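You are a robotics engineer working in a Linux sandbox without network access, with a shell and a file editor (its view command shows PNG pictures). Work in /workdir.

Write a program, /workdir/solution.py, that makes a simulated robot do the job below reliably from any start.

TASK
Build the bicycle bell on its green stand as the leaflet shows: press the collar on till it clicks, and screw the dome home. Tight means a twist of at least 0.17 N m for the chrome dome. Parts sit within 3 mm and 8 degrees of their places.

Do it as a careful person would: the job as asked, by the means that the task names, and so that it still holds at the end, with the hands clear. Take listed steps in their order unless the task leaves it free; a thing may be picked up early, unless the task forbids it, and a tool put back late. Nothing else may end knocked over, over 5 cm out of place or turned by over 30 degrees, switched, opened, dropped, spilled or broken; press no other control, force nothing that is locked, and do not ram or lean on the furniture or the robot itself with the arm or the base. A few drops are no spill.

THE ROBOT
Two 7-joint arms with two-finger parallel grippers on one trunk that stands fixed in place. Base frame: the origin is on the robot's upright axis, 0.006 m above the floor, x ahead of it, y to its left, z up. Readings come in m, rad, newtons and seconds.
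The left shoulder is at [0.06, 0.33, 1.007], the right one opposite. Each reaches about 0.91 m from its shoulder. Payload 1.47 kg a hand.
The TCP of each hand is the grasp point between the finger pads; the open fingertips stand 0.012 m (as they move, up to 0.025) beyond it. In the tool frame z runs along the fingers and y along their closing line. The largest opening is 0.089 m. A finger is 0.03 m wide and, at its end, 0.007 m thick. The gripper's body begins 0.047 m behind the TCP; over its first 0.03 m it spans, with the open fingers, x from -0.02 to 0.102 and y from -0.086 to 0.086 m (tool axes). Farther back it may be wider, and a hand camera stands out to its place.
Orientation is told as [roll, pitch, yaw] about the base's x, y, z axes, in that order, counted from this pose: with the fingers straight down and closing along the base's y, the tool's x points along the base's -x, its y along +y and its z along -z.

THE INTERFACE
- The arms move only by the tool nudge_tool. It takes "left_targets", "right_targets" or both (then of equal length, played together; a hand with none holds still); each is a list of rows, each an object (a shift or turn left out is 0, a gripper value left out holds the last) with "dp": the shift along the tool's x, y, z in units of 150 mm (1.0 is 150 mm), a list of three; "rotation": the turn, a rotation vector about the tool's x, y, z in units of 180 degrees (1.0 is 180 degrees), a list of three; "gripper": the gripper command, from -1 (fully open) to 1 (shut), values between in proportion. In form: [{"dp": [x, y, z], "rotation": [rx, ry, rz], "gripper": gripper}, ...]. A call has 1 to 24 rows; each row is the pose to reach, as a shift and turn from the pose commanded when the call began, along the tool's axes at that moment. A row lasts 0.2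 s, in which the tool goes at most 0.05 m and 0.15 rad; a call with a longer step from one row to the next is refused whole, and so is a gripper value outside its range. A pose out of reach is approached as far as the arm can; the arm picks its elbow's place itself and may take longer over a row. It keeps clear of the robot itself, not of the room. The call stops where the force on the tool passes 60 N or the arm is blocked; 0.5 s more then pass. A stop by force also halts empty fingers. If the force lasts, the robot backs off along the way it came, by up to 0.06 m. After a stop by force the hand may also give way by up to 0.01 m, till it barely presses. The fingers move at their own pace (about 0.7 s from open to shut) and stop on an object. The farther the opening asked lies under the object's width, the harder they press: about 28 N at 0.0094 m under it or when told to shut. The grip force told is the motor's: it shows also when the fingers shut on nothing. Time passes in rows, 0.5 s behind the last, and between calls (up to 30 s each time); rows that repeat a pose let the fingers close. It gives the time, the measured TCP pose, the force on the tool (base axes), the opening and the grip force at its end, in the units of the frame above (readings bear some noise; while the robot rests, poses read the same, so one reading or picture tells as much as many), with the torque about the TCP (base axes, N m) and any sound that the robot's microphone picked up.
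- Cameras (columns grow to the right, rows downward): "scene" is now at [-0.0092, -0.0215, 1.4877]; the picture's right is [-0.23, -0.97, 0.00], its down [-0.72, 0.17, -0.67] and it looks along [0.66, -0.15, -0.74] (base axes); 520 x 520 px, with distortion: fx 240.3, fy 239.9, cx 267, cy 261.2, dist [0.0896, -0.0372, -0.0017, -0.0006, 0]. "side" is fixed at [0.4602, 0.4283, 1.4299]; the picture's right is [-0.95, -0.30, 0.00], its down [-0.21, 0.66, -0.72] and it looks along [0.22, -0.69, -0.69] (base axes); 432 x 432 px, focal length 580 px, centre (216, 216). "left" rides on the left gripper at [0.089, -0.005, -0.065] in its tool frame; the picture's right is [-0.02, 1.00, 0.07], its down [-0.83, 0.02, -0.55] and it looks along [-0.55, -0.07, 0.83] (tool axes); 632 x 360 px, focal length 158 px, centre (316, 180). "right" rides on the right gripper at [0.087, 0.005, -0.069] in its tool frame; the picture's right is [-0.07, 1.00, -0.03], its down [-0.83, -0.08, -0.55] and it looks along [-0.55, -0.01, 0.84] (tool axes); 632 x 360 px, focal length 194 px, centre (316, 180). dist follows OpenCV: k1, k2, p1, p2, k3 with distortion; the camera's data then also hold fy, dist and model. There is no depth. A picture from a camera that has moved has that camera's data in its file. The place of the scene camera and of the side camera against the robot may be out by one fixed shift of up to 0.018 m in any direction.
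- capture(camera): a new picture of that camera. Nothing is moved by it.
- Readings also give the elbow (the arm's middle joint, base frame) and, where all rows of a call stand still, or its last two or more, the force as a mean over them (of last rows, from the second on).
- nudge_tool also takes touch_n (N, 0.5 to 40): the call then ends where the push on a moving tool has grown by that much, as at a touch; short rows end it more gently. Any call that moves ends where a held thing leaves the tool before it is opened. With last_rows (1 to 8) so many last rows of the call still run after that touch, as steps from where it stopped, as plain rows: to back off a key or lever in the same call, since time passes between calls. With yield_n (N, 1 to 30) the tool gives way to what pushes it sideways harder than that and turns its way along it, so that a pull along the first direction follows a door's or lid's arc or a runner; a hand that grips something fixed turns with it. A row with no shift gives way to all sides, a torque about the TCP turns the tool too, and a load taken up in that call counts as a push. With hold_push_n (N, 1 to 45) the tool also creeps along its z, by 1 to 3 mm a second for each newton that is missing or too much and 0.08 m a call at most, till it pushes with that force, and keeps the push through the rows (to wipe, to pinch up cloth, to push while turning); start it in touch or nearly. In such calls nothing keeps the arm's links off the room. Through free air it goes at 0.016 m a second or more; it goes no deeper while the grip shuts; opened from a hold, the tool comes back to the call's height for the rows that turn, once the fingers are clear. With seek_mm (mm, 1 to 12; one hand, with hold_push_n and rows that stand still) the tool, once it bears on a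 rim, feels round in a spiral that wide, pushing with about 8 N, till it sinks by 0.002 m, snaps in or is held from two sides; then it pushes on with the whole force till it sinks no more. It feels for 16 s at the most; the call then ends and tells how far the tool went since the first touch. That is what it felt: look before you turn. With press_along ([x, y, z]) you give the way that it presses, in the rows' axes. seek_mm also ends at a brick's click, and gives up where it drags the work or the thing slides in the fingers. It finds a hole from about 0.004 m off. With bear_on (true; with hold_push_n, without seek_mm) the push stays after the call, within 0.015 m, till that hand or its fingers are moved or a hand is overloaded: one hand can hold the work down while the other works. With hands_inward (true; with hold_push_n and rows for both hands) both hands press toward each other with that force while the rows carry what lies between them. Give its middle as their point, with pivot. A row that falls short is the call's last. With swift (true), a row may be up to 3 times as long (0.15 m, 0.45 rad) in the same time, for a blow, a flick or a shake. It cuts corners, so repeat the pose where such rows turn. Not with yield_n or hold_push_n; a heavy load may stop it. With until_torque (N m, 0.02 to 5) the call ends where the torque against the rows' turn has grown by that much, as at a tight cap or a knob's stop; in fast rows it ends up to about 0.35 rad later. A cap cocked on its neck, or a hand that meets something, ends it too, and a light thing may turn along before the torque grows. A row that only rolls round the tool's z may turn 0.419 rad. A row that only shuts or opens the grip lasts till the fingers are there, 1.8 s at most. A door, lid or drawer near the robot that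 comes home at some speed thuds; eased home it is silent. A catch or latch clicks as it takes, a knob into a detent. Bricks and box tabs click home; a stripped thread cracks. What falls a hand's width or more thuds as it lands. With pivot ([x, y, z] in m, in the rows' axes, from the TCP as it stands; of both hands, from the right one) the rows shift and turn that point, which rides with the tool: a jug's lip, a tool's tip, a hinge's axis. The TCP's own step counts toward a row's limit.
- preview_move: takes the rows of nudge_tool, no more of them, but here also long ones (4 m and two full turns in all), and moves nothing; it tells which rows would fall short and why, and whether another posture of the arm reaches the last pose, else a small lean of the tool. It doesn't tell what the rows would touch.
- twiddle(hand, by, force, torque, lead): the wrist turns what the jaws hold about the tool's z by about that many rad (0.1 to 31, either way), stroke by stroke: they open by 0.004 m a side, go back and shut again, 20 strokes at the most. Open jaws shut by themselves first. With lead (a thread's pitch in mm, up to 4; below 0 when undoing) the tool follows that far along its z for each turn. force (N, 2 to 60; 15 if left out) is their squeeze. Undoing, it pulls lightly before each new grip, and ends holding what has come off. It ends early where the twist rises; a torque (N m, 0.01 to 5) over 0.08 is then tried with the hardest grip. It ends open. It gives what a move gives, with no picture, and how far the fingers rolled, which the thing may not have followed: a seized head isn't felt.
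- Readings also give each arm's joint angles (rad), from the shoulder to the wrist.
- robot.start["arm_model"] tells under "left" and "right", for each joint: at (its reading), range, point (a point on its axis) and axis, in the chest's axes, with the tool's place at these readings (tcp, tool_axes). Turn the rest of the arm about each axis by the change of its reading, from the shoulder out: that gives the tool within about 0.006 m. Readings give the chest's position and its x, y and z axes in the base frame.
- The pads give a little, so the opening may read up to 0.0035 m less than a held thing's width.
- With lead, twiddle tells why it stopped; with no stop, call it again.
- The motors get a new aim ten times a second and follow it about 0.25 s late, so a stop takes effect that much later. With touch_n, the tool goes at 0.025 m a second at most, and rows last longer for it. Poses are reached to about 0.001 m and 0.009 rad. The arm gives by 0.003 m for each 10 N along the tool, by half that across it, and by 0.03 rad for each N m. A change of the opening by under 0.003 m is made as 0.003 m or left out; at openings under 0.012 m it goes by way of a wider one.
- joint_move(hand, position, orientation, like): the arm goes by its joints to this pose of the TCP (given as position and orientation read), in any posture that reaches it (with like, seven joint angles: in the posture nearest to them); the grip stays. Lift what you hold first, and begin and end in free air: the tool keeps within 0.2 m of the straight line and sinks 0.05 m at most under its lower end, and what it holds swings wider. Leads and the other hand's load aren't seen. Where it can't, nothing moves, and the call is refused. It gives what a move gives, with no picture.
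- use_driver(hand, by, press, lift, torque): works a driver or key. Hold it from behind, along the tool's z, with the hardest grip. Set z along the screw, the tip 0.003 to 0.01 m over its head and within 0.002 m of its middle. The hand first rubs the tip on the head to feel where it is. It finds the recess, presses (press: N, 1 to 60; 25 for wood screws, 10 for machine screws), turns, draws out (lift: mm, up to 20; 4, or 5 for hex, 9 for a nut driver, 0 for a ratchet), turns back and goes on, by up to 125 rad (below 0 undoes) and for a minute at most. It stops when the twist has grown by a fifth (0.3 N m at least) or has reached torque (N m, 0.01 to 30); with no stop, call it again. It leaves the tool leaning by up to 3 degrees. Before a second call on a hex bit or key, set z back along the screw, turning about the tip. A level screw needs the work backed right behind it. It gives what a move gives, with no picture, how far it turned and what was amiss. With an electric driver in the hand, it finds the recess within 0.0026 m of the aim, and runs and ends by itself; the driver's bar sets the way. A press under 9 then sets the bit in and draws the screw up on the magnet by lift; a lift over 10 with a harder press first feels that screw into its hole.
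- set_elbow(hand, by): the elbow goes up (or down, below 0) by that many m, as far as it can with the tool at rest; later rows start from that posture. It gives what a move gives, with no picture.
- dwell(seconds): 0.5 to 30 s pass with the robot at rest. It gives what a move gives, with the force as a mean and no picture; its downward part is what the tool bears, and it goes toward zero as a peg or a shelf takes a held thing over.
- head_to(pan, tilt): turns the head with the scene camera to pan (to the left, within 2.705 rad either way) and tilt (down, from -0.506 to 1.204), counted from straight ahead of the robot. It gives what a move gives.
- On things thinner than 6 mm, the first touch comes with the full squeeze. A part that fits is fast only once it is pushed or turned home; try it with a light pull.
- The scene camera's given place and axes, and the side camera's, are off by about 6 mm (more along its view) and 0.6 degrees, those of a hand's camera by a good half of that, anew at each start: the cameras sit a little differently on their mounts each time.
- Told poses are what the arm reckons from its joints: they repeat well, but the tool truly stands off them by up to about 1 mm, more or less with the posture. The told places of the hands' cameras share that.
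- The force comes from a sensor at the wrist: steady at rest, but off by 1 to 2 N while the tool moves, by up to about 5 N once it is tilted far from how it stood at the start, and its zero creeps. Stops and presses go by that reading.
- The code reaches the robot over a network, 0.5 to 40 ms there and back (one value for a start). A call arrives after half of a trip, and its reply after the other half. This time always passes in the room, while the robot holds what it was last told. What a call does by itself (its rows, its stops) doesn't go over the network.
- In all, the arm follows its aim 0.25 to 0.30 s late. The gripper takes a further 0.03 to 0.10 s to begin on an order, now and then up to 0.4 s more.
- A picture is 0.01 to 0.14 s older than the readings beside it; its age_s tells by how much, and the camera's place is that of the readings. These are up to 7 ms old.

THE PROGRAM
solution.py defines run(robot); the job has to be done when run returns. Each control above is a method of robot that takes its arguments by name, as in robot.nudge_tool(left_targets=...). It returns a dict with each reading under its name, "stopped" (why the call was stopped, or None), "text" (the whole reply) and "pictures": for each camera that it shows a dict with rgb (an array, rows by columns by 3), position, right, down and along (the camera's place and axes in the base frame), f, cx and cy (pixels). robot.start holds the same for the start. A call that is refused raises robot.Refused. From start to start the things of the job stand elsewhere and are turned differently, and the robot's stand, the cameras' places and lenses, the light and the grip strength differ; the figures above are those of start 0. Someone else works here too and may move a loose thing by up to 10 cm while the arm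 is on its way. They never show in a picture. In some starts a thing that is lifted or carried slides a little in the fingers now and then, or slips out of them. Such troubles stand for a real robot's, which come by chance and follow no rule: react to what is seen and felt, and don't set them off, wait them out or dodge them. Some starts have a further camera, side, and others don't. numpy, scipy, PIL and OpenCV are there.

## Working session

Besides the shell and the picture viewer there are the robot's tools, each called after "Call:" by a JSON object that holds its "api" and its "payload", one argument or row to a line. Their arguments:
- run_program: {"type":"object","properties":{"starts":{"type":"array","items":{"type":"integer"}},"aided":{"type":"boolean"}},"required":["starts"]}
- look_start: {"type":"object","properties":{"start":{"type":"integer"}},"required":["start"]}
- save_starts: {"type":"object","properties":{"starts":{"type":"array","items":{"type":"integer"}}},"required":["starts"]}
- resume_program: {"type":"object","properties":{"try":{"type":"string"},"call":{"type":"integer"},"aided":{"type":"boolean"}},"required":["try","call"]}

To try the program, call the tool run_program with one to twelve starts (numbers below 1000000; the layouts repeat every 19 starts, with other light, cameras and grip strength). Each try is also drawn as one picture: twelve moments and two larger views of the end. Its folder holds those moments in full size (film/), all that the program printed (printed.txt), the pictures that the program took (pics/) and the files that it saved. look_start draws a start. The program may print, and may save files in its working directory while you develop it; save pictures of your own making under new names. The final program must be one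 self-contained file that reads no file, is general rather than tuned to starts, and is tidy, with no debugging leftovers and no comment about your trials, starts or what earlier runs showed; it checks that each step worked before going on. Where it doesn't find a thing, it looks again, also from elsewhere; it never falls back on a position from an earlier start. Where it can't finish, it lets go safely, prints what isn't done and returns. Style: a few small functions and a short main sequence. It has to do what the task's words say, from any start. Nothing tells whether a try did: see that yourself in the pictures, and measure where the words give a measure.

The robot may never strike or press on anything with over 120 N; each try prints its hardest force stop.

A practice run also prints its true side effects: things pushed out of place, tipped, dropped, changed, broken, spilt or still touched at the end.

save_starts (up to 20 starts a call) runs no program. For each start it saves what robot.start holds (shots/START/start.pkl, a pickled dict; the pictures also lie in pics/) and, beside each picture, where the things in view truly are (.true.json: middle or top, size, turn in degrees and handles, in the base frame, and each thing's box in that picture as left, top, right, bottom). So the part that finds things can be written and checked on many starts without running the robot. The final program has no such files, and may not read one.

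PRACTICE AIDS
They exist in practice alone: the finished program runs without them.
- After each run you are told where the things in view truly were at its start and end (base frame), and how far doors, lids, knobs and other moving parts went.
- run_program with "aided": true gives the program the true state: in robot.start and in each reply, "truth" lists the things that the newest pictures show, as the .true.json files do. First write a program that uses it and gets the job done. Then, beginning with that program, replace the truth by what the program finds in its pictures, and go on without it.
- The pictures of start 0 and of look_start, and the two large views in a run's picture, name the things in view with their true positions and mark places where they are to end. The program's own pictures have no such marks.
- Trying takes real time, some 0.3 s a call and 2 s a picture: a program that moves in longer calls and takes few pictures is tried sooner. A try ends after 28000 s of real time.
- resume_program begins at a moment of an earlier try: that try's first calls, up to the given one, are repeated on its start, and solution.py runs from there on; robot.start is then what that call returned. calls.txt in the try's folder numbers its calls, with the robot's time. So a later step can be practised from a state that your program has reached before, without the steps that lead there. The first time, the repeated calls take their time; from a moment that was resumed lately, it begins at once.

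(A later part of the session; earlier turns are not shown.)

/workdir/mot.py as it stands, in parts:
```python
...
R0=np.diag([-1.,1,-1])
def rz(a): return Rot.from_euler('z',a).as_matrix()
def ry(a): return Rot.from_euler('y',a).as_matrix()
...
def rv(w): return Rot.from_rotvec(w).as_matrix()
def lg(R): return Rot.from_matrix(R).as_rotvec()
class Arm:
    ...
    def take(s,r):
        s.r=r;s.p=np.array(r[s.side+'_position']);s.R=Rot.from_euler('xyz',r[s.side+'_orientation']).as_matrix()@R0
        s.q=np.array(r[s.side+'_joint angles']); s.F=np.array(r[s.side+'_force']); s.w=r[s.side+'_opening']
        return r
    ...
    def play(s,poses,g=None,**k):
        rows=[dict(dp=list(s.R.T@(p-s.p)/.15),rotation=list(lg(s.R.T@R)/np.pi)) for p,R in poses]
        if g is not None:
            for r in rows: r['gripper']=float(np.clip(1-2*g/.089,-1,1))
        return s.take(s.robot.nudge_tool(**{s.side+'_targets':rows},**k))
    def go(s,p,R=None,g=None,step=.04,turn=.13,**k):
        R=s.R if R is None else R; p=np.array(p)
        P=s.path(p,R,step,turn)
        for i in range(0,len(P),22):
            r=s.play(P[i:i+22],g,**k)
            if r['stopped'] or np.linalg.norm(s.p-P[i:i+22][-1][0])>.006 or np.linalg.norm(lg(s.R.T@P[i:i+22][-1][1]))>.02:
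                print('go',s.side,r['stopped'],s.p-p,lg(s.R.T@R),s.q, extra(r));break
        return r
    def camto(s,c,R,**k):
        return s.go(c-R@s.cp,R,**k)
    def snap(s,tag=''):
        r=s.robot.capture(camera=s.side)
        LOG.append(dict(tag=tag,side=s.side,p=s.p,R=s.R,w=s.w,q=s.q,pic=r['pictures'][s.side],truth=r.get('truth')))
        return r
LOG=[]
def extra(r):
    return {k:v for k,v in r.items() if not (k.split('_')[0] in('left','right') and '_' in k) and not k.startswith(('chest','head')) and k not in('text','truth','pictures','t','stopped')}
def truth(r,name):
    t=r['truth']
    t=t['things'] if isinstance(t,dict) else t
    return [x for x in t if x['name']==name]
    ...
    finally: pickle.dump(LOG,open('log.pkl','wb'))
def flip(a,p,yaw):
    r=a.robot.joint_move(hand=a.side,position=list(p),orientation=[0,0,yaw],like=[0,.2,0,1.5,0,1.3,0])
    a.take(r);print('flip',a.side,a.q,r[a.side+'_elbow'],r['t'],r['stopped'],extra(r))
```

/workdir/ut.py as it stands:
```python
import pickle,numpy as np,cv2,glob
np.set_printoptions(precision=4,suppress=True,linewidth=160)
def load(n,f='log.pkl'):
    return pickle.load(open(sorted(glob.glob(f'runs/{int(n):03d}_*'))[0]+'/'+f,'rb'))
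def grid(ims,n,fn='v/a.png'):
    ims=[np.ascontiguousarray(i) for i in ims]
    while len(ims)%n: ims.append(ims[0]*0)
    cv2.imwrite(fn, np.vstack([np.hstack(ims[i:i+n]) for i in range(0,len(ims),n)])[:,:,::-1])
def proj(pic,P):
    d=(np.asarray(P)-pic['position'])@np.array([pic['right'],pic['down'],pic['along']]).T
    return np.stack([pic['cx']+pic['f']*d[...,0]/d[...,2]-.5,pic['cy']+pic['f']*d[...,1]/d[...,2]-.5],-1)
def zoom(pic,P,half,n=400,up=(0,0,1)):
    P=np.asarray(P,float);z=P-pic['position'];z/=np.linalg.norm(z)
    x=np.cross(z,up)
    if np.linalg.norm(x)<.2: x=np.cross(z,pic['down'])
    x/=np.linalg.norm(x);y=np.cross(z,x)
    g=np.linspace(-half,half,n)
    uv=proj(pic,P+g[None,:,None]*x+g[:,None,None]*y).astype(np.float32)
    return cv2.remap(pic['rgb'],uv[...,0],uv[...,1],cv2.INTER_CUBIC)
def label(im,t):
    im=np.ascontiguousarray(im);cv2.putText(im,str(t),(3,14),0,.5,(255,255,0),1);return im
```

```bash
cd /workdir; cat > fk.py <<'E'
from mot import *
from scipy.optimize import least_squares
def fk(m,q):
    R=np.eye(3);t=np.zeros(3);P=[]
    for a,p,d in zip(m['axis'],m['point'],np.array(q)-m['at']):
        P.append(R@p+t)
        Q=rv(np.array(a)*d);t=t+R@(p-Q@p);R=R@Q
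    return R@m['tcp']+t+[0,0,1.007],R@np.array(m['tool_axes']).T,np.array(P)+[0,0,1.007]
if __name__=='__main__':
  d=pickle.load(open('shots/0/start.pkl','rb'))
  for side,sg in(('left',1),('right',-1)):
    m=d['arm_model'][side]
    def f(q):
        p,R,_=fk(m,q);return np.r_[p-[.45,sg*.42,1.08],lg(R.T@rz(-sg*1.57)@R0),q[2]]
    q=least_squares(f,[0,.1,0,1.9,0,1.3,1.5]).x;print(side,q,f(q).round(3));print(fk(m,q)[2])
  for s in range(0,38,3):
    d=pickle.load(open(f'shots/{s}/start.pkl','rb'));print(d['left_joint angles'],d['right_joint angles'],d['right_orientation'])
E
python3 fk.py
```

```text
left [-0.2268 -0.2655 -0.      1.9924  0.      1.4147  1.3448] [-0.  0. -0.  0.  0. -0. -0.]
[[ 0.06    0.33    1.007 ]
 [ 0.06    0.33    1.007 ]
 [-0.015   0.3127  1.2898]
 [ 0.0345  0.3241  1.3036]
 [ 0.3759  0.4028  1.3268]
 [ 0.3759  0.4028  1.3268]
 [ 0.45    0.42    1.2298]]
right [-0.2268 -0.2655 -0.      1.9926  0.      1.4146  1.3447] [-0. -0. -0. -0.  0.  0. -0.]
[[ 0.06   -0.33    1.007 ]
 [ 0.06   -0.33    1.007 ]
 [-0.0149 -0.3127  1.2897]
 [ 0.0344 -0.3242  1.3035]
 [ 0.3759 -0.4029  1.3268]
 [ 0.3759 -0.4029  1.3268]
 [ 0.4499 -0.42    1.2298]]
[0.841, -0.274, -0.175, 2.023, -0.047, 1.388, -2.459] [1.367, -0.845, -1.038, 2.129, -0.703, 1.539, -2.594] [-0.002, -0.002, 0.0]
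[0.784, -0.464, -0.398, 2.185, -0.178, 1.393, -2.69] [0.719, -0.169, -0.017, 1.868, -0.003, 1.443, -2.44] [0.0, 0.0, 0.0]
[1.269, -0.426, -0.761, 2.19, -0.302, 1.283, -2.499] [1.597, -0.665, -0.892, 2.032, -0.501, 1.569, -2.316] [0.0, 0.0, -0.001]
[1.161, -0.576, -0.686, 1.97, -0.354, 1.635, -2.606] [0.93, -0.297, -0.257, 1.93, -0.073, 1.499, -2.449] [0.0, 0.0, -0.002]
[0.831, -0.188, -0.333, 2.002, -0.065, 1.319, -2.621] [1.562, -0.763, -0.841, 2.056, -0.545, 1.639, -2.302] [0.0, -0.002, 0.0]
[0.682, -0.127, 0.038, 1.854, 0.003, 1.415, -2.419] [1.316, -0.922, -0.66, 2.126, -0.525, 1.789, -2.389] [0.0, 0.0, 0.0]
[0.761, -0.232, -0.086, 2.005, -0.021, 1.368, -2.461] [1.206, -0.595, -0.869, 2.107, -0.442, 1.459, -2.66] [0.003, 0.003, 0.002]
[0.627, -0.131, 0.091, 1.883, 0.012, 1.386, -2.428] [-1.093, -0.482, 0.721, 2.129, 0.316, 1.396, 2.653] [0.0, 0.002, 0.0]
[0.785, -0.164, -0.073, 1.96, -0.012, 1.346, -2.426] [1.461, -0.829, -0.738, 2.035, -0.529, 1.756, -2.339] [0.002, 0.0, -0.002]
[0.602, -0.59, -0.305, 2.135, -0.168, 1.574, -2.796] [0.456, -0.037, 0.101, 1.957, 0.003, 1.223, -2.587] [0.0, 0.0, 0.0]
[0.941, -0.159, -0.426, 2.044, -0.07, 1.243, -2.599] [1.061, -0.813, -0.581, 2.19, -0.414, 1.667, -2.546] [-0.002, 0.002, 0.002]
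[0.611, -0.166, 0.077, 1.817, 0.012, 1.492, -2.456] [1.534, -0.696, -1.037, 2.115, -0.59, 1.454, -2.442] [0.0, 0.0, 0.0]
[0.761, -0.335, -0.134, 1.998, -0.044, 1.477, -2.506] [1.443, -0.7, -1.196, 2.061, -0.649, 1.419, -2.679] [0.0, 0.002, 0.002]
```

```bash
cd /workdir; sed -i 's/\[.45,sg\*.42,1.08\]/[.54,sg*.33,1.06]/; /for s in range(0,38/,$d' fk.py; python3 fk.py | grep -E "left|right"
python3 - <<'E'
import re
s=open('/workdir/mot.py').read()
s=s[:s.index('def flip')]+'''def flip(a):
    sg=1 if a.side=='left' else -1
    r=a.robot.joint_move(hand=a.side,position=[.54,sg*.33,1.06],orientation=[0,0,-sg*1.57],like=[0,.1,0,1.62,0,1.42,1.57])
    a.take(r);print('flip',a.side,a.q,r[a.side+'_elbow'],r['t'],r['stopped'],extra(r))
'''
s=s.replace("and not k.startswith(('chest','head'))","and not k.startswith(('chest','head')) and 'allow' not in k")
open('/workdir/mot.py','w').write(s)
E
cat > x1.py <<'E'
def main(robot):
    a=Arm(robot,'right'); l=Arm(robot,'left')
    b=truth(robot.start,'bell base')[0]
    c=np.array(b['centre']);c[2]=b['foot_top_z'][0]
    B=rz(np.radians(b['yaw']+90))
    flip(l); flip(a)
    def shot(cam,R,tag='',h=a,**k):
        r=h.camto(c+B@np.array(cam),B@R@R0,**k)
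        if tag: h.snap(tag); print(tag,h.q)
    shot([0,0.,.3],rz(-3.14))
    n=np.array([-.88,0,.475]);u=np.array([.475,0,.88]);o=np.array([.204,0,.1515])
    for y in (.045,-.06,-.165): shot(o+.10*u+.055*n+[0,y,0],ry(-.7)@rz(-3.14),'leaf')
    shot([0,0.,.3],rz(-3.14))
    for yaw in (-4.7,-3.9,-3.14,-2.3,-1.57):
        shot(rz(yaw)@[-.09,0,.25],rz(yaw),'far')
        shot(rz(yaw)@[-.085,0,.19],rz(yaw),'mid')
    shot([0,0.,.3],rz(-3.14))
    a.go([.54,-.33,1.06],rz(1.57)@R0)
    for n in ('thumb lever','spinner','cog','lever spring'):
        t=truth(robot.start,n)[0]
        p=B.T@(np.array(t['centre'])-c)
        yaws={'thumb lever':(-1.3,-2.7,-4.3),'spinner':(-4.3,-1.5),'cog':(-3.14,),'lever spring':(-3.14,-3.6)}[n]
        for yaw in yaws:
            l.go([l.p[0],l.p[1],max(l.p[2],c[2]+.16)])
            shot(p+rz(yaw)@[-.03,0,.2],rz(yaw),h=l)
            shot(p+rz(yaw)@[-.03,0,.085],rz(yaw),n,h=l)
            shot(p+rz(yaw)@[-.055,0,.03],rz(yaw)@ry(-.6),n,h=l)
    l.go([l.p[0],l.p[1],c[2]+.2])
    l.go([.54,.1,1.05],rz(-1.57)@R0)
    l.go([.54,.0,1.0],rz(-3.14)@R0)
    a.go([.54,-.2,1.02],rz(1.57)@ry(-1.0)@R0)
    for g in (.089,.06,.04,.02,.01,0):
        l.play([(l.p,l.R)]*3,g); l.snap('own'); a.snap('finger'); LOG[-1]['other']=(l.p,l.R,l.w); print(g,l.w,l.r['left_gripper_force'])
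    a.go([.54,-.06,1.0])
    a.go([.54,-.0,.97]);a.snap('finger'); LOG[-1]['other']=(l.p,l.R,l.w)
    l.go(l.p,rz(-2.3)@R0);a.snap('finger'); LOG[-1]['other']=(l.p,l.R,l.w)
E
cat mot.py x1.py > solution.py
```

```text
left [ 0.      0.0011 -0.      1.7727  0.      1.3678  1.5716] [-0. -0. -0.  0.  0.  0. -0.]
right [0.     0.0011 0.     1.7728 0.     1.3678 1.5715] [-0.  0. -0.  0. -0. -0.  0.]
```

Call:
{"api": "run_program", "payload": {
  "starts": [0],
  "aided": true
}}

```text
start 0: the program ran to its end; ended at 132 s after 108 calls; force stops 0; side effects: none; picture: runs/006_start0/film.png
truly, at the start (base frame, m): thumb lever middle [0.591, -0.018, 0.758], turned 111.0 degrees; lever spring middle [0.734, -0.034, 0.758], turned -95.0 degrees; cog middle [0.654, -0.027, 0.758], turned 144.0 degrees; spinner middle [0.64, 0.067, 0.758], turned -164.0 degrees; striker ring middle [0.632, -0.208, 0.758], turned -77.0 degrees; striker ring middle [0.627, -0.261, 0.758], turned 83.0 degrees; collar middle [0.712, -0.215, 0.757], turned -95.0 degrees; chrome dome middle [0.56, -0.324, 0.755], turned -153.0 degrees; black lock nut middle [0.641, 0.195, 0.754], turned -95.0 degrees; bell base middle [0.687, -0.121, 0.795], turned -95.0 degrees; lock washer middle [0.637, 0.25, 0.755], turned -95.0 degrees; bicycle bell board middle [0.683, -0.121, 0.747], turned -95.0 degrees
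truly, at the end (base frame, m): thumb lever middle [0.594, -0.019, 0.758], turned 111.0 degrees; lever spring middle [0.737, -0.036, 0.758], turned -96.0 degrees; cog middle [0.657, -0.028, 0.758], turned 144.0 degrees; spinner middle [0.643, 0.067, 0.758], turned -164.0 degrees; striker ring middle [0.634, -0.208, 0.758], turned -77.0 degrees; striker ring middle [0.629, -0.261, 0.758], turned 83.0 degrees; collar middle [0.714, -0.216, 0.757], turned -96.0 degrees; chrome dome middle [0.562, -0.325, 0.755], turned -153.0 degrees; bell base middle [0.695, -0.127, 0.795], turned -100.0 degrees; bicycle bell board middle [0.686, -0.122, 0.747], turned -96.0 degrees; black lock nut middle [0.641, 0.195, 0.754], turned -95.0 degrees; hub cone middle [0.7, 0.19, 0.756], turned -95.0 degrees; lock washer middle [0.637, 0.25, 0.755], turned -95.0 degrees; driver middle [0.771, 0.193, 0.757], turned -95.0 degrees; snap ring middle [0.697, 0.264, 0.755], turned -95.0 degrees; leaflet middle [0.898, -0.141, 0.872], turned -95.0 degrees
, approached as far as the arm can': 'row 4 (row 4: the arm is stretched; short by 0.002 m and 0.14 rad)'}
cog [ 0.476  1.393  0.316  0.332 -0.145  1.742  0.501]
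go left None [-0.0025  0.001  -0.0839] [-0.0007 -0.006  -0.0019] [ 0.482  1.339  0.311  0.311 -0.136  1.813  0.508] {'left hand out of reach, approached as far as the arm can': 'row 2 (row 2: the arm is stretched; short by 0.021 m and 0.0 rad)'}
go left None [-0.0287  0.0042 -0.0234] [-0.0018  0.113   0.004 ] [ 0.487  1.244  0.257  0.354 -0.19   1.655  0.496] {'left hand out of reach, approached as far as the arm can': 'row 3 (row 3: the arm is stretched; short by 0.038 m and 0.122 rad)'}
go left None [-0.0005 -0.0184  0.0328] [ 0.0774 -0.0236 -0.0359] [ 0.426  1.138  0.276  0.766 -0.202  1.206  0.485] {}
lever spring [ 0.426  1.138  0.276  0.766 -0.202  1.206  0.485]
go left stopped in row 2 (left hand): the arm was blocked; the commanded pose is now the measured one [ 0.0056 -0.0051  0.0179] [ 0.0559 -0.5825 -0.0283] [ 0.476  1.335  0.188  0.398 -0.124  1.405  0.443] {'left hand out of reach, approached as far as the arm can': 'row 1 (row 1: the arm is stretched; short by 0.003 m and 0.052 rad)', 'stops so far': 1, 'stopped in row 2 (left hand)': 'the arm was blocked; the commanded pose is now the measured one'}
lever spring [ 0.476  1.335  0.188  0.398 -0.124  1.405  0.443]
go left None [-0.0037 -0.0016 -0.07  ] [ 0.002  -0.0011  0.0019] [ 0.483  1.299  0.188  0.365 -0.119  1.47   0.45 ] {'left hand out of reach, approached as far as the arm can': 'row 2 (row 2: the arm is stretched; short by 0.035 m and 0.0 rad)', 'stops so far': 1}
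lever spring [ 0.447  1.126  0.112  0.843 -0.11   1.18  -0.005]
go left None [-0.0023  0.0009 -0.0043] [-0.0029 -0.539   0.004 ] [ 0.476  1.321  0.101  0.469 -0.106  1.415 -0.019] {'left hand out of reach, approached as far as the arm can': 'row 1 (row 1: the arm is stretched; short by 0.001 m and 0.052 rad)', 'stops so far': 1}
lever spring [ 0.476  1.321  0.101  0.469 -0.106  1.415 -0.019]
go left None [-0.0022  0.0021 -0.1132] [-0.002 -0.005  0.   ] [ 0.483  1.302  0.096  0.347 -0.099  1.548 -0.026] {'left hand out of reach, approached as far as the arm can': 'row 2 (row 2: the arm is stretched; short by 0.012 m and 0.0 rad)', 'stops so far': 1}
0.089 0.0888 0.0
0.06 0.0599 0.1
0.04 0.04 0.0
0.02 0.0199 0.1
0.01 0.0101 0.1
0 0.0 22.4
go right None [ 0.0025 -0.0051  0.0022] [-0.0084  0.013  -0.0023] [0.187 0.227 0.141 2.005 1.237 0.977 1.098] {'stops so far': 1}
```

```bash
cd /workdir; grep -E "flip|far|leaf" runs/006_start0/printed.txt; python3 -c "
from ut import *
from mot import *
L=load(6)
c=np.array([.687,-.121,.747]);B=rz(np.radians(-5))
ims=[r['pic']['rgb'][:300,100:550] for r in L if r['tag']=='leaf']
ims=[cv2.resize(i[20:245,112:337],(450,450),interpolation=cv2.INTER_CUBIC) for i in ims]
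F=[r for r in L if r['tag']=='finger']
for r in (F[2],F[4],F[6],F[7]): ims.append(zoom(r['pic'],r['other'][0]+[0,0,.03],.085,450))
k=0
for r in L:
    t=[t for t in r['truth'] if t['name']==r['tag']]
    if t:
        if k in (1,3,7,9,12): ims.append(label(zoom(r['pic'],t[0]['centre'],max(.015,max(t[0]['size'])*.75),450),k))
        k+=1
grid(ims,4,'v/b.png')
"
```

```text
flip left [ 0.229  0.003 -0.23   1.772  0.002  1.37   1.567] [0.1129, 0.3301, 1.2999] 5.4 None {}
flip right [ 0.173  0.003 -0.173  1.77   0.     1.368  1.571] [0.1141, -0.3298, 1.3] 10.8 None {}
leaf [ 0.38   1.154 -0.11   0.714 -0.298  0.66   0.634]
leaf [ 0.246  0.916 -0.089  1.145 -0.307  0.426  0.538]
leaf [ 0.051  0.82  -0.007  1.328 -0.271  0.304  0.363]
far [ 0.377  0.749 -0.11   1.077  0.082  1.323  1.922]
far [ 0.307  0.763  0.024  1.054 -0.016  1.325  1.176]
far [ 0.243  0.763  0.152  1.061 -0.112  1.328  0.459]
far [ 0.129  0.744  0.335  1.122 -0.23   1.304 -0.311]
far [ 0.059  0.75   0.454  1.138 -0.318  1.316 -1.009]
go left None [-0.0026  0.0006 -0.0026] [ 0.0023 -0.247   0.0045] [ 0.476  1.393  0.316  0.332 -0.145  1.742  0.501] {'left hand out of reach, approached as far as the arm can': 'row 4 (row 4: the arm is stretched; short by 0.002 m and 0.14 rad)'}
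go left None [-0.0025  0.001  -0.0839] [-0.0007 -0.006  -0.0019] [ 0.482  1.339  0.311  0.311 -0.136  1.813  0.508] {'left hand out of reach, approached as far as the arm can': 'row 2 (row 2: the arm is stretched; short by 0.021 m and 0.0 rad)'}
go left None [-0.0287  0.0042 -0.0234] [-0.0018  0.113   0.004 ] [ 0.487  1.244  0.257  0.354 -0.19   1.655  0.496] {'left hand out of reach, approached as far as the arm can': 'row 3 (row 3: the arm is stretched; short by 0.038 m and 0.122 rad)'}
go left stopped in row 2 (left hand): the arm was blocked; the commanded pose is now the measured one [ 0.0056 -0.0051  0.0179] [ 0.0559 -0.5825 -0.0283] [ 0.476  1.335  0.188  0.398 -0.124  1.405  0.443] {'left hand out of reach, approached as far as the arm can': 'row 1 (row 1: the arm is stretched; short by 0.003 m and 0.052 rad)', 'stops so far': 1, 'stopped in row 2 (left hand)': 'the arm was blocked; the commanded pose is now the measured one'}
go left None [-0.0037 -0.0016 -0.07  ] [ 0.002  -0.0011  0.0019] [ 0.483  1.299  0.188  0.365 -0.119  1.47   0.45 ] {'left hand out of reach, approached as far as the arm can': 'row 2 (row 2: the arm is stretched; short by 0.035 m and 0.0 rad)', 'stops so far': 1}
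go left None [-0.0023  0.0009 -0.0043] [-0.0029 -0.539   0.004 ] [ 0.476  1.321  0.101  0.469 -0.106  1.415 -0.019] {'left hand out of reach, approached as far as the arm can': 'row 1 (row 1: the arm is stretched; short by 0.001 m and 0.052 rad)', 'stops so far': 1}
go left None [-0.0022  0.0021 -0.1132] [-0.002 -0.005  0.   ] [ 0.483  1.302  0.096  0.347 -0.099  1.548 -0.026] {'left hand out of reach, approached as far as the arm can': 'row 2 (row 2: the arm is stretched; short by 0.012 m and 0.0 rad)', 'stops so far': 1}
go right None [ 0.0025 -0.0051  0.0022] [-0.0084  0.013  -0.0023] [0.187 0.227 0.141 2.005 1.237 0.977 1.098] {'stops so far': 1}
```

View /workdir/v/b.png

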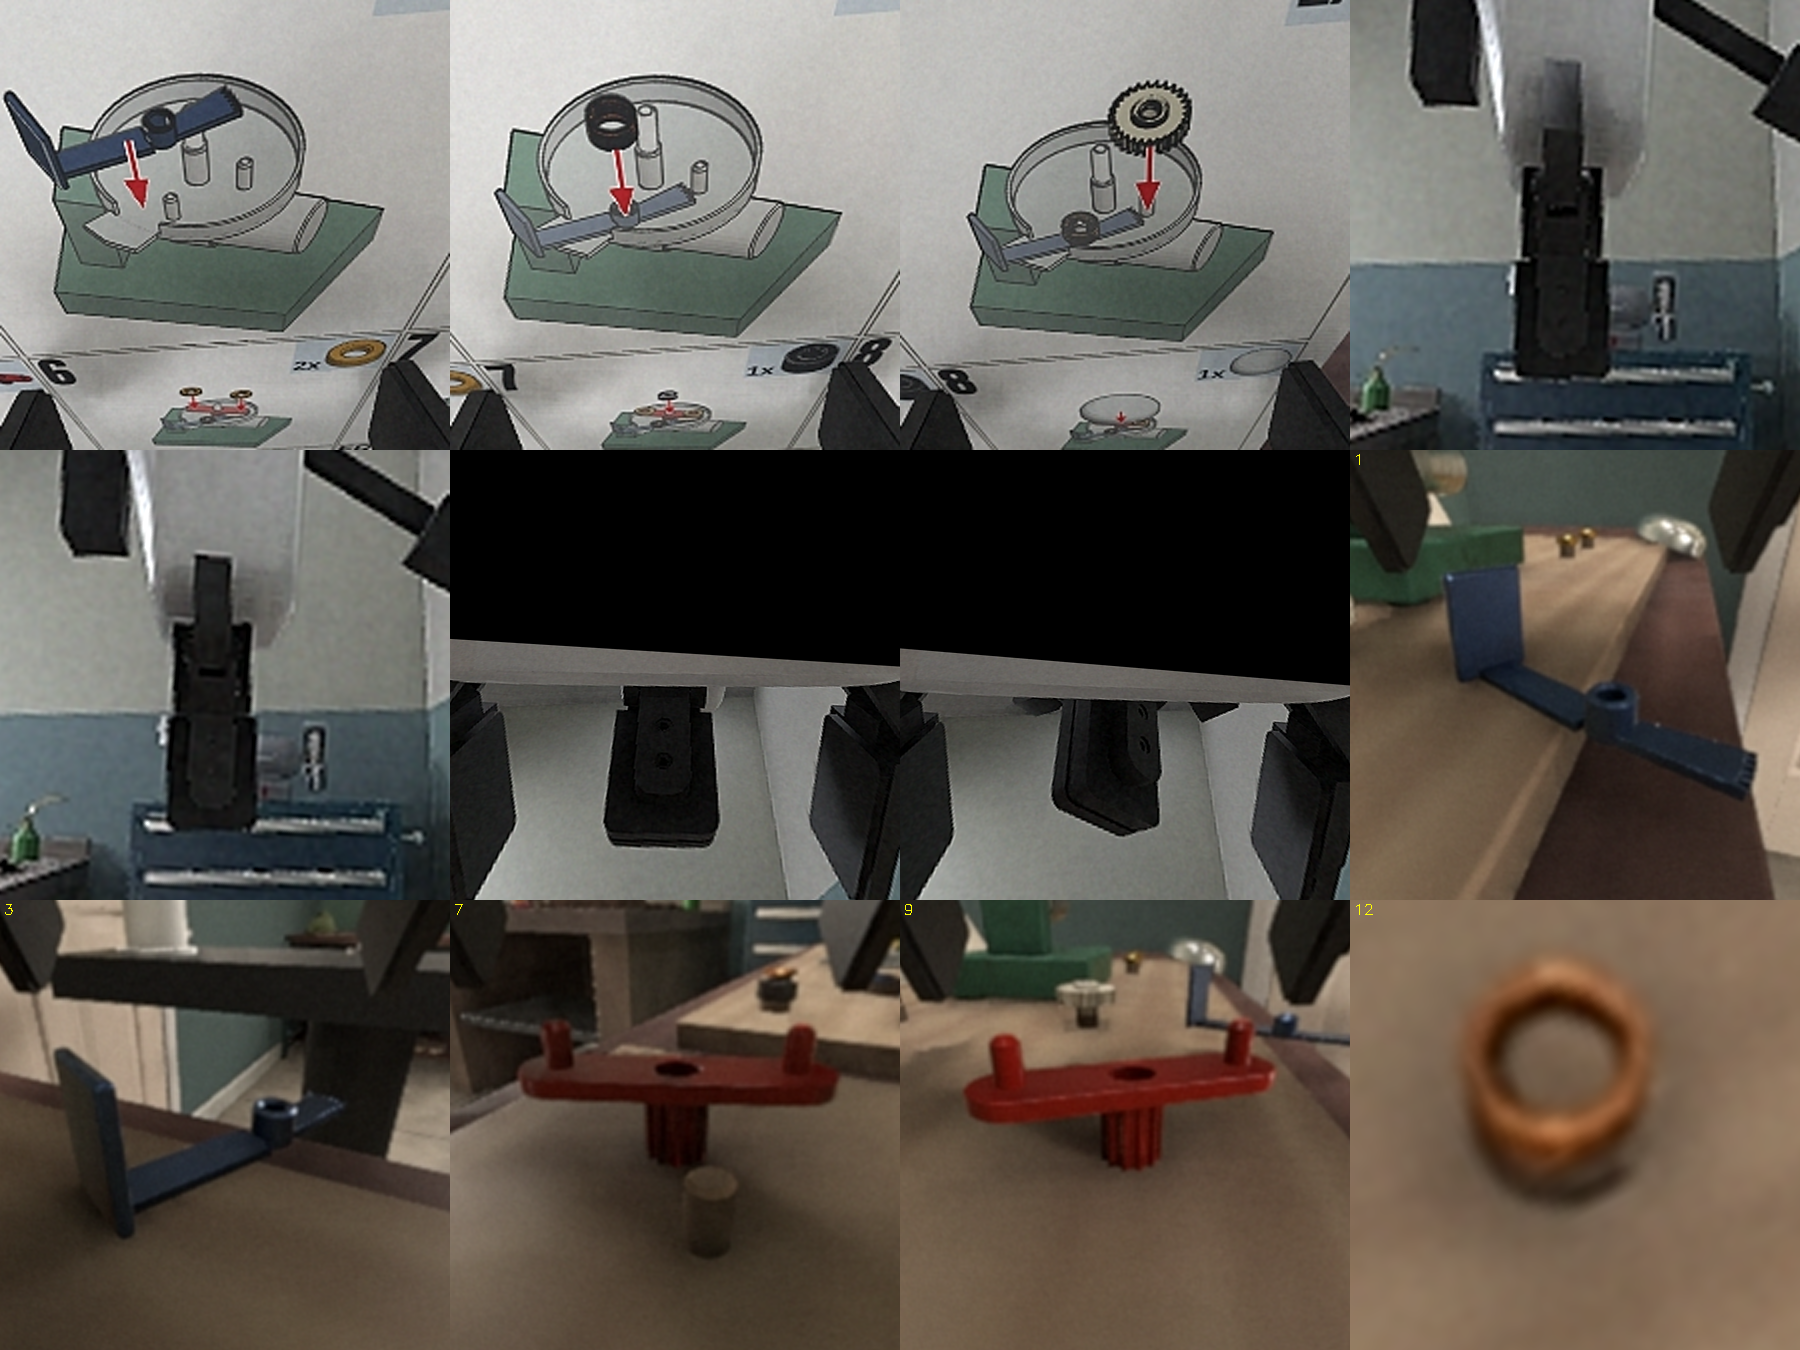

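```bash
cd /workdir
python3 -c "
from ut import *
from mot import *
from scipy.optimize import least_squares
L=load(4)
c=np.array([.687,-.121,.747]);B=rz(np.radians(-5));K=rz(np.radians(-95))
V=[(r,(0,0,1)) for r in L if r['tag']=='base']+[(r,B[:,0]) for r in L if r['tag']=='basetop'][1:3]
def unz(i,u,v):
    r,up=V[i];pic=r['pic'];P=c+[0,0,.073];z=P-pic['position'];z/=np.linalg.norm(z);x=np.cross(z,up);x/=np.linalg.norm(x);y=np.cross(z,x)
    return proj(pic,P+((u%450)/449-.5)*.08*x+((v%450)/449-.5)*.08*y)
O=[[(0,191,133),(1,637,139),(2,1075,138),(3,1524,133),(4,167,575),(5,625,575),(6,1185,678),(7,1632,623)],
[(0,86,208),(1,585,156),(2,1112,141),(3,1628,170),(4,307,675),(5,721,750),(6,1150,798),(7,1597,769)],
[(0,195,303),(1,569,283),(2,998,223),(3,1484,172),(5,698,614),(6,1258,674),(7,1703,645)],
[(0,81,143),(1,656,113),(2,1229,149),(3,1769,262),(4,396,877),(6,1010,828),(7,1455,808)],
[(0,7,208),(1,571,125),(3,1717,178),(4,429,752),(6,1103,880),(7,1550,861)],
[(0,97,149),(2,1196,148),(3,1711,236),(4,335,795),(6,1052,797),(7,1499,774)],
[(1,572,143),(4,362,696),(6,1139,843),(7,1586,819)]]
def f(x):
    e=[]
    for j,o in enumerate(O):
        for i,u,v in o:
            r=V[i][0];pic=dict(r['pic']);pic['position']=pic['position']+r['R']@x[:3]
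            for k in('right','down','along'):pic[k]=r['R']@rv(x[3:6])@r['R'].T@pic[k]
            e+=list(proj(pic,x[6+3*j:9+3*j])-unz(i,u,v))
    return np.r_[e,x[:3]/.005,x[3:6]/.008]
s=least_squares(f,np.r_[np.zeros(6),np.tile(c+[0,0,.08],len(O))]);print(s.x[:6],s.fun.std())
P=(s.x[6:].reshape(-1,3)-c)@K*1000;print(P);print((P-[*P[0,:2],P[0,2]-95])/95*90)
"

```

```text
[-0.0016 -0.0054 -0.0075 -0.0012 -0.0025 -0.0062] 1.029199825058556
[[  0.2656   1.4651 104.1485]
 [ -1.7355 -18.0375  85.9374]
 [ 14.8257   1.5191  86.3223]
 [-28.8332 -29.594   74.0612]
 [-10.0674 -40.0029  74.4958]
 [-18.853  -20.5568  81.6283]
 [ -3.1824 -27.7332  81.9148]]
[[  0.       0.      90.    ]
 [ -1.8957 -18.4761  72.7475]
 [ 13.7938   0.0512  73.1121]
 [-27.5673 -29.4244  61.4962]
 [ -9.7891 -39.2854  61.908 ]
 [-18.1123 -20.8628  68.6651]
 [ -3.2664 -27.6615  68.9365]]
```

```bash
mkdir -p /workdir/src; cd /workdir; cat > src/a_geom.py <<'E'
"""Builds the bicycle bell: lever, spring, cog, spinner, two rings, collar and dome.

Things are located by laying their outlines over the hand cameras' pictures.
Poses are 4 x 4 matrices in the base frame, and all lengths are in millimetres.
"""
import itertools

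import cv2
import numpy as np
from scipy.ndimage import maximum_filter
from scipy.spatial import ConvexHull
from scipy.spatial.transform import Rotation

UP = np.array([0.0, 0.0, 1.0])
DEG = np.pi / 180


class Trouble(Exception):
    """A step did not work."""


# ---------------------------------------------------------------- geometry

def shift(x=0.0, y=0.0, z=0.0):
    pose = np.eye(4)
    pose[:3, 3] = x, y, z
    return pose


def turn(x=0.0, y=0.0, z=0.0):
    pose = np.eye(4)
    pose[:3, :3] = cv2.Rodrigues(np.array([x, y, z], float))[0]
    return pose


def turn_of(pose):
    return Rotation.from_matrix(pose[:3, :3]).as_rotvec()


def heading(pose):
    return np.arctan2(pose[1, 0], pose[0, 0])


def lean(pose):
    return np.arccos(np.clip(pose[2, 2], -1, 1))


def at(pose):
    return pose[:3, 3]


def apply(pose, points):
    return np.asarray(points, float) @ pose[:3, :3].T + pose[:3, 3]


def unit(vectors):
    return vectors / (norm(vectors, axis=-1, keepdims=True) + 1e-12)


inv, norm = np.linalg.inv, np.linalg.norm
DOWN = turn(y=np.pi)


def box(xs, ys, zs):
    return np.array(list(itertools.product(xs, ys, zs)), float)


def prism(corners, zs):
    return np.array([(x, y, z) for x, y in corners for z in zs], float)


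def lathe(*profile, x=0.0, y=0.0, sides=24):
    """The corners of a round body, from its (radius, height) profile."""
    angles = np.arange(sides) * 2 * np.pi / sides
    grow = 1 + (np.pi / sides) ** 2 / 3
    return np.array([(x + grow * r * np.cos(a), y + grow * r * np.sin(a), z) for r, z in profile for a in angles])


class Shape:
    """A body of convex solids, with marks (closed lines) on faces that look up."""

    def __init__(self, solids, marks=(), step=1.5):
        self.corners = np.vstack([*solids, *marks])
        self.planes, edges, first = [], [], 0
        for solid in solids:
            hull = ConvexHull(solid)
            self.planes.append(np.unique(hull.equations.round(5), axis=0))
            for face, others in enumerate(hull.neighbors):
                for other in others[others > face]:
                    ends = np.intersect1d(hull.simplices[face], hull.simplices[other]) + first
                    normals = hull.equations[[face, other], :3]
                    if normals[0] @ normals[1] < 0.99999:
                        edges.append((*ends, normals, normals[0] @ normals[1] < 0.75))
            first += len(solid)
        for mark in marks:
            edges += [(first + i, first + (i + 1) % len(mark), [UP, UP], True) for i in range(len(mark))]
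            first += len(mark)
        samples = []
        for i, j, normals, sharp in edges:
            count = max(1, round(norm(self.corners[i] - self.corners[j]) / step))
            samples += [(i, j, (n + 0.5) / count, normals, sharp) for n in range(count)]
        i, j, part, self.normals, self.sharp = map(np.array, zip(*samples))
        self.sampling = i, j, part  # DEV
        self.tangents = unit(self.corners[j] - self.corners[i])
        self.points = self.corners[i] + part[:, None] * (self.corners[j] - self.corners[i])

    def hides(self, points, eye):
        """Which of the points the body hides from the eye."""
        hidden = np.zeros(len(points), bool)
        for planes in self.planes:
            height = points @ planes[:, :3].T + planes[:, 3] + 0.03
            rate = (eye - points) @ planes[:, :3].T + 1e-12
            cut = -height / rate
            hidden |= np.where(rate < 0, cut, 0).max(1).clip(0) < np.where(rate > 0, cut, 1).min(1).clip(max=1)
        return hidden

    def outline(self, eye):
        """The indices of the edge samples that show from the eye."""
        facing = np.einsum("nfk,nk->nf", self.normals, eye - self.points) > 0
        shown = np.flatnonzero((facing[:, 0] != facing[:, 1]) | self.sharp & facing.any(1))
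        return shown[~self.hides(self.points[shown], eye)]

    def distance(self, points):
        """About how far the points lie outside the body."""
        return np.min([(points @ planes[:, :3].T + planes[:, 3]).max(1) for planes in self.planes], axis=0)
E
cat > dv.py <<'E'
exec(open('/workdir/src/a_geom.py').read())
from ut import load,grid,label
import pickle
def tip(w): return np.sqrt(55**2-(w/2-9)**2)-30
def jaws(w):
    z=tip(w);S=[]
    for s in(-1,1):
        S+=[box((-17,17),(s*(w/2-.5),s*(w/2+8)),(z-42,z+.7)),box((-10,10),(s*w/2,s*(w/2+13)),(z-42,z-8)),
          np.vstack([box((-16,16),(s*(w/2+2),s*(w/2+22)),(z-42,)),box((-16,16),(s*10,s*(w/2+36)),(z-75,))])]
    return Shape(S,step=8)
MOUNT={'left':np.zeros(6),'right':np.zeros(6)}
def small(v): return shift(*v[:3])@turn(*(np.array(v[3:6])*DEG))
MIX=np.array([[.33,.34,.33],[1,-1,0],[.35,.35,-.7]],np.float32)
class View:
    def __init__(s,r):
        p=r['pic'];s.side=r['side'];s.rgb=p['rgb'];s.f=p['f'];s.c=np.array([p['cx'],p['cy']])-.5;s.tag=r['tag'];s.r=r
        s.told=shift(*np.array(p['position'])*1000);s.told[:3,:3]=np.array([p['right'],p['down'],p['along']]).T
        s.tool=shift(*r['p']*1000);s.tool[:3,:3]=r['R'];s.jaws=jaws(r['w']*1000)
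        s.im=cv2.GaussianBlur(s.rgb.astype(np.float32)@MIX.T,(0,0),.7)
    def cam(s): return s.told@small(MOUNT[s.side])
    def project(s,P):
        d=apply(inv(s.cam()),P);return s.c+s.f*d[...,:2]/d[...,2:].clip(1)
    def seen(s,shape,T):
        eye=at(s.cam());i=shape.outline(apply(inv(T),eye));P=apply(T,shape.points[i]);uv=s.project(P)
        ok=(uv>3).all(1)&(uv<[628,300]).all(1)&~s.jaws.hides(apply(inv(s.tool),P),apply(inv(s.tool),eye))
        i=i[ok];uv=uv[ok];t=unit(s.project(apply(T,shape.points[i]+.1*shape.tangents[i]))-uv)
        return i,uv,t[:,::-1]*[1,-1]
    def edges(s,uv,n,reach):
        o=np.arange(-reach-1,reach+1.1,.5);g=(uv[:,None]+o[:,None]*n[:,None]).astype(np.float32)
        v=cv2.remap(s.im,g,None,cv2.INTER_CUBIC,borderMode=cv2.BORDER_REPLICATE)
        e=norm(v[:,2:]-v[:,:-2],axis=2)/(v[...,0].mean(1)[:,None]+30);o=o[2:-2]
        a,b,c=e[:,:-2],e[:,1:-1],e[:,2:]
        sc=(b>=a)*(b>=c)*b**2/(b**2+.06**2)*np.exp(-2*(o/reach)**2)
        j=sc.argmax(1);r=np.arange(len(j));a,b,c=a[r,j],b[r,j],c[r,j]
        return o[j]+.25*((c-a)/(2*b-a-c+1e-9)).clip(-1,1),(sc[r,j]>0)*b**2/(b**2+.06**2)
    def draw(s,items,P,half,n=450):
        eye=at(s.cam());z=unit(P-eye);x=unit(np.cross(z,UP if abs(z[2])<.97 else s.cam()[:3,1]));y=np.cross(z,x);g=np.linspace(-half,half,n)
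        im=cv2.remap(s.rgb,s.project(P+g[None,:,None]*x+g[:,None,None]*y).astype(np.float32),None,cv2.INTER_CUBIC)
        im=(255*(im/255.)**.75).astype(np.uint8)
        for shape,T in items:
            i,_,_=s.seen(shape,T);d=apply(T,shape.points[i])-eye;d=d*(norm(P-eye)/(d@z))[:,None]
            for u,v in (np.stack([d@x,d@y],1)/half+1)/2*(n-1):
                if 0<u<n and 0<v<n: cv2.circle(im,(int(u*16),int(v*16)),12,(0,255,0),-1,cv2.LINE_AA,4)
        return im
def devfit(items,x,sig,reaches,mount=True,verbose=True):
    """items: list of (views, build(x)->(solids,marks,step), pose(x)); x, sig dicts"""
    if mount:
        for sd in MOUNT:
            for j in range(6): x[f'{sd}{j}']=MOUNT[sd][j];sig[f'{sd}{j}']=5 if j<3 else .5
    keys=list(sig);x0=np.array([x[k] for k in keys],float);S=np.array([sig[k] for k in keys])
    def put(v):
        x.update(zip(keys,v))
        if mount:
            for sd in MOUNT: MOUNT[sd]=np.array([x[f'{sd}{j}'] for j in range(6)])
    v=x0.copy()
    for reach in reaches:
        put(v);O=[]
        for views,build,pose in items:
            sh=Shape(*build(x));o=[]
            for w in views:
                i,uv,n=w.seen(sh,pose(x))
                if len(i)==0: continue
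                d,wt=w.edges(uv,n,reach);o.append((w,i,n,(uv*n).sum(1)+d,wt))
            O.append((sh,build,pose,o))
        def res(v):
            put(v);e=[]
            for sh,build,pose,o in O:
                b=build(x);C=np.vstack([*b[0],*b[1]]);I,J,t=sh.sampling;P=apply(pose(x),C[I]+t[:,None]*(C[J]-C[I]))
                e+=[(w.project(P[i])*n).sum(1)-tg for w,i,n,tg,wt in o]
            return np.concatenate(e)
        W=np.concatenate([q[4] for o in O for q in o[3]])
        e=res(v);J=np.stack([(res(v+1e-3*S*d)-e)/1e-3 for d in np.eye(len(v))],1);dx=np.zeros(len(v))
        for _ in range(6):
            w=W/(1+((e+J@dx)/(.2*reach))**2)
            H=(J.T*w)@J+np.eye(len(v));dx=-np.linalg.solve(H,J.T@(w*e)+(v-x0)/S)
        v=v+dx*S
    put(v)
    if verbose:
        sd=np.sqrt(np.diag(inv(H)))*S*.4
        print('inl %.2f'%(w.sum()/len(w)),'med %.2f'%np.median(abs(e[W>.5])),' '.join('%s=%.2f(%.2f)'%(k,x[k],s) for k,s in zip(keys,sd)))
def scale(k): return np.diag([k,k,k,1.])
E
cat > m1.py <<'E'
from dv import *
L=[View(r) for r in load(4)]+[View(r) for r in load(6)]
MOUNT['right']=np.r_[L[10].told[:3,:3].T@L[10].tool[:3,:3]@[-1.6,-5.4,0],L[10].told[:3,:3].T@L[10].tool[:3,:3]@[-.07,-.14,-.35]]
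x=dict(X=688,Y=-121,Z=747,yaw=-95,k=105.5,ro=28.6,ri=27,zr=68.8,zf=62,zb=60.5,lx=-1.9,ly=-18.5,cx=13.8,cy=0,rp=2,rt=1.3,zl=72.8,zc=73,rs=3,rst=2,zs=90,rq=3.6,zq=76,
 gx0=-45,gx1=45,gy0=-36,gy1=36,gz=16,bx=222,by=95.5,ox=0,oy=-4,oyaw=0,ax=-27.6,ay=-29.4,ex=-9.8,ey=-39.3,mx=-19.5,my=-35.5,px0=-42,px1=-28,py=12,pz=57)
def stand(x):
    g=type('o',(),x)
    return [lathe((g.ro,g.zb),(g.ro,g.zf),sides=48),lathe((g.rp,g.zf),(g.rp,g.zl-(g.rp-g.rt)),(g.rt,g.zl),x=g.lx,y=g.ly,sides=16),lathe((g.rp,g.zf),(g.rp,g.zc-(g.rp-g.rt)),(g.rt,g.zc),x=g.cx,y=g.cy,sides=16),
      lathe((g.rs,g.zq),(g.rs,g.zs-(g.rs-g.rst)),(g.rst,g.zs),sides=16),lathe((g.rq,g.zf),(g.rq,g.zq),sides=16),box((g.gx0,g.gx1),(g.gy0,g.gy1),(0,g.gz)),box((g.px0,g.px1),(-g.py,g.py),(g.gz,g.pz)),
      prism([(g.ax*.68,g.ay*.68),(g.ax,g.ay),(g.mx,g.my),(g.ex,g.ey),(g.ex*.68,g.ey*.68)],(g.zb,g.zf))],[lathe((g.ro,g.zr),sides=96),lathe((g.ri,g.zr),sides=96)],1.5
def board(x): return [box((-x['bx'],x['bx']),(-x['by'],x['by']),(-12.2,0))],[],5
pose=lambda x:shift(x['X'],x['Y'],x['Z'])@turn(z=x['yaw']*DEG)@scale(x['k']/100)
bpose=lambda x:pose(x)@shift(x['ox'],x['oy'])@turn(z=x['oyaw']*DEG)
V=[v for v in L if v.tag in('base','basetop','far','mid')]
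VB=[v for v in L if v.side=='right' and v.tag not in('finger',)]
items=[(V,stand,pose),(VB,board,bpose)]
if __name__=='__main__':
  devfit(items,x,{k:3 for k in 'X Y Z yaw bx by oy'.split()},[10,8,6,4,3])
  devfit(items,x,{k:2 for k in x if k not in('k',) and not k.startswith(('left','right'))},[6,5,4,3,3,2,2,2])
  pickle.dump((x,MOUNT),open('m1.pkl','wb'))
  sh=Shape(*stand(x));bs=Shape(*board(x))
  grid([v.draw([(sh,pose(x)),(bs,bpose(x))],apply(pose(x),[0,0,60]),55,600) for v in [V[i] for i in(0,4,5,13,17,21)]],3)
E
time python3 m1.py
```

```text
inl 0.40 med 0.60 X=688.30(0.00) Y=-121.62(0.00) Z=746.34(0.02) yaw=-95.26(0.00) bx=222.56(0.02) by=95.88(0.01) oy=-4.78(0.01) left0=0.00(2.00) left1=0.00(2.00) left2=0.00(2.00) left3=0.00(0.20) left4=0.00(0.20) left5=0.00(0.20) right0=-4.94(0.01) right1=1.85(0.01) right2=3.84(0.02) right3=0.02(0.00) right4=-0.03(0.00) right5=0.14(0.00)
inl 0.37 med 0.47 X=688.29(0.00) Y=-121.53(0.00) Z=746.19(0.03) yaw=-95.28(0.01) ro=28.16(0.01) ri=27.10(0.01) zr=69.55(0.02) zf=61.63(0.02) zb=61.00(0.07) lx=-1.98(0.01) ly=-18.18(0.01) cx=13.73(0.01) cy=-0.09(0.01) rp=1.98(0.01) rt=1.24(0.01) zl=73.81(0.03) zc=73.94(0.03) rs=2.55(0.01) rst=2.26(0.01) zs=89.96(0.03) rq=3.26(0.01) zq=77.32(0.04) gx0=-45.34(0.02) gx1=45.68(0.02) gy0=-35.05(0.02) gy1=35.19(0.01) gz=19.42(0.05) bx=223.13(0.04) by=95.92(0.01) ox=0.49(0.03) oy=-5.06(0.01) oyaw=0.01(0.01) ax=-27.65(0.04) ay=-28.91(0.04) ex=-8.81(0.04) ey=-39.34(0.05) mx=-19.47(0.14) my=-36.29(0.08) px0=-38.00(0.02) px1=-24.67(0.03) py=13.46(0.01) pz=58.10(0.04) left0=0.00(2.00) left1=0.00(2.00) left2=0.00(2.00) left3=0.00(0.20) left4=0.00(0.20) left5=0.00(0.20) right0=-4.78(0.01) right1=2.20(0.01) right2=3.96(0.02) right3=0.03(0.00) right4=-0.05(0.00) right5=0.17(0.00)
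real	0m5.437s
user	0m6.785s
sys	0m0.373s
```

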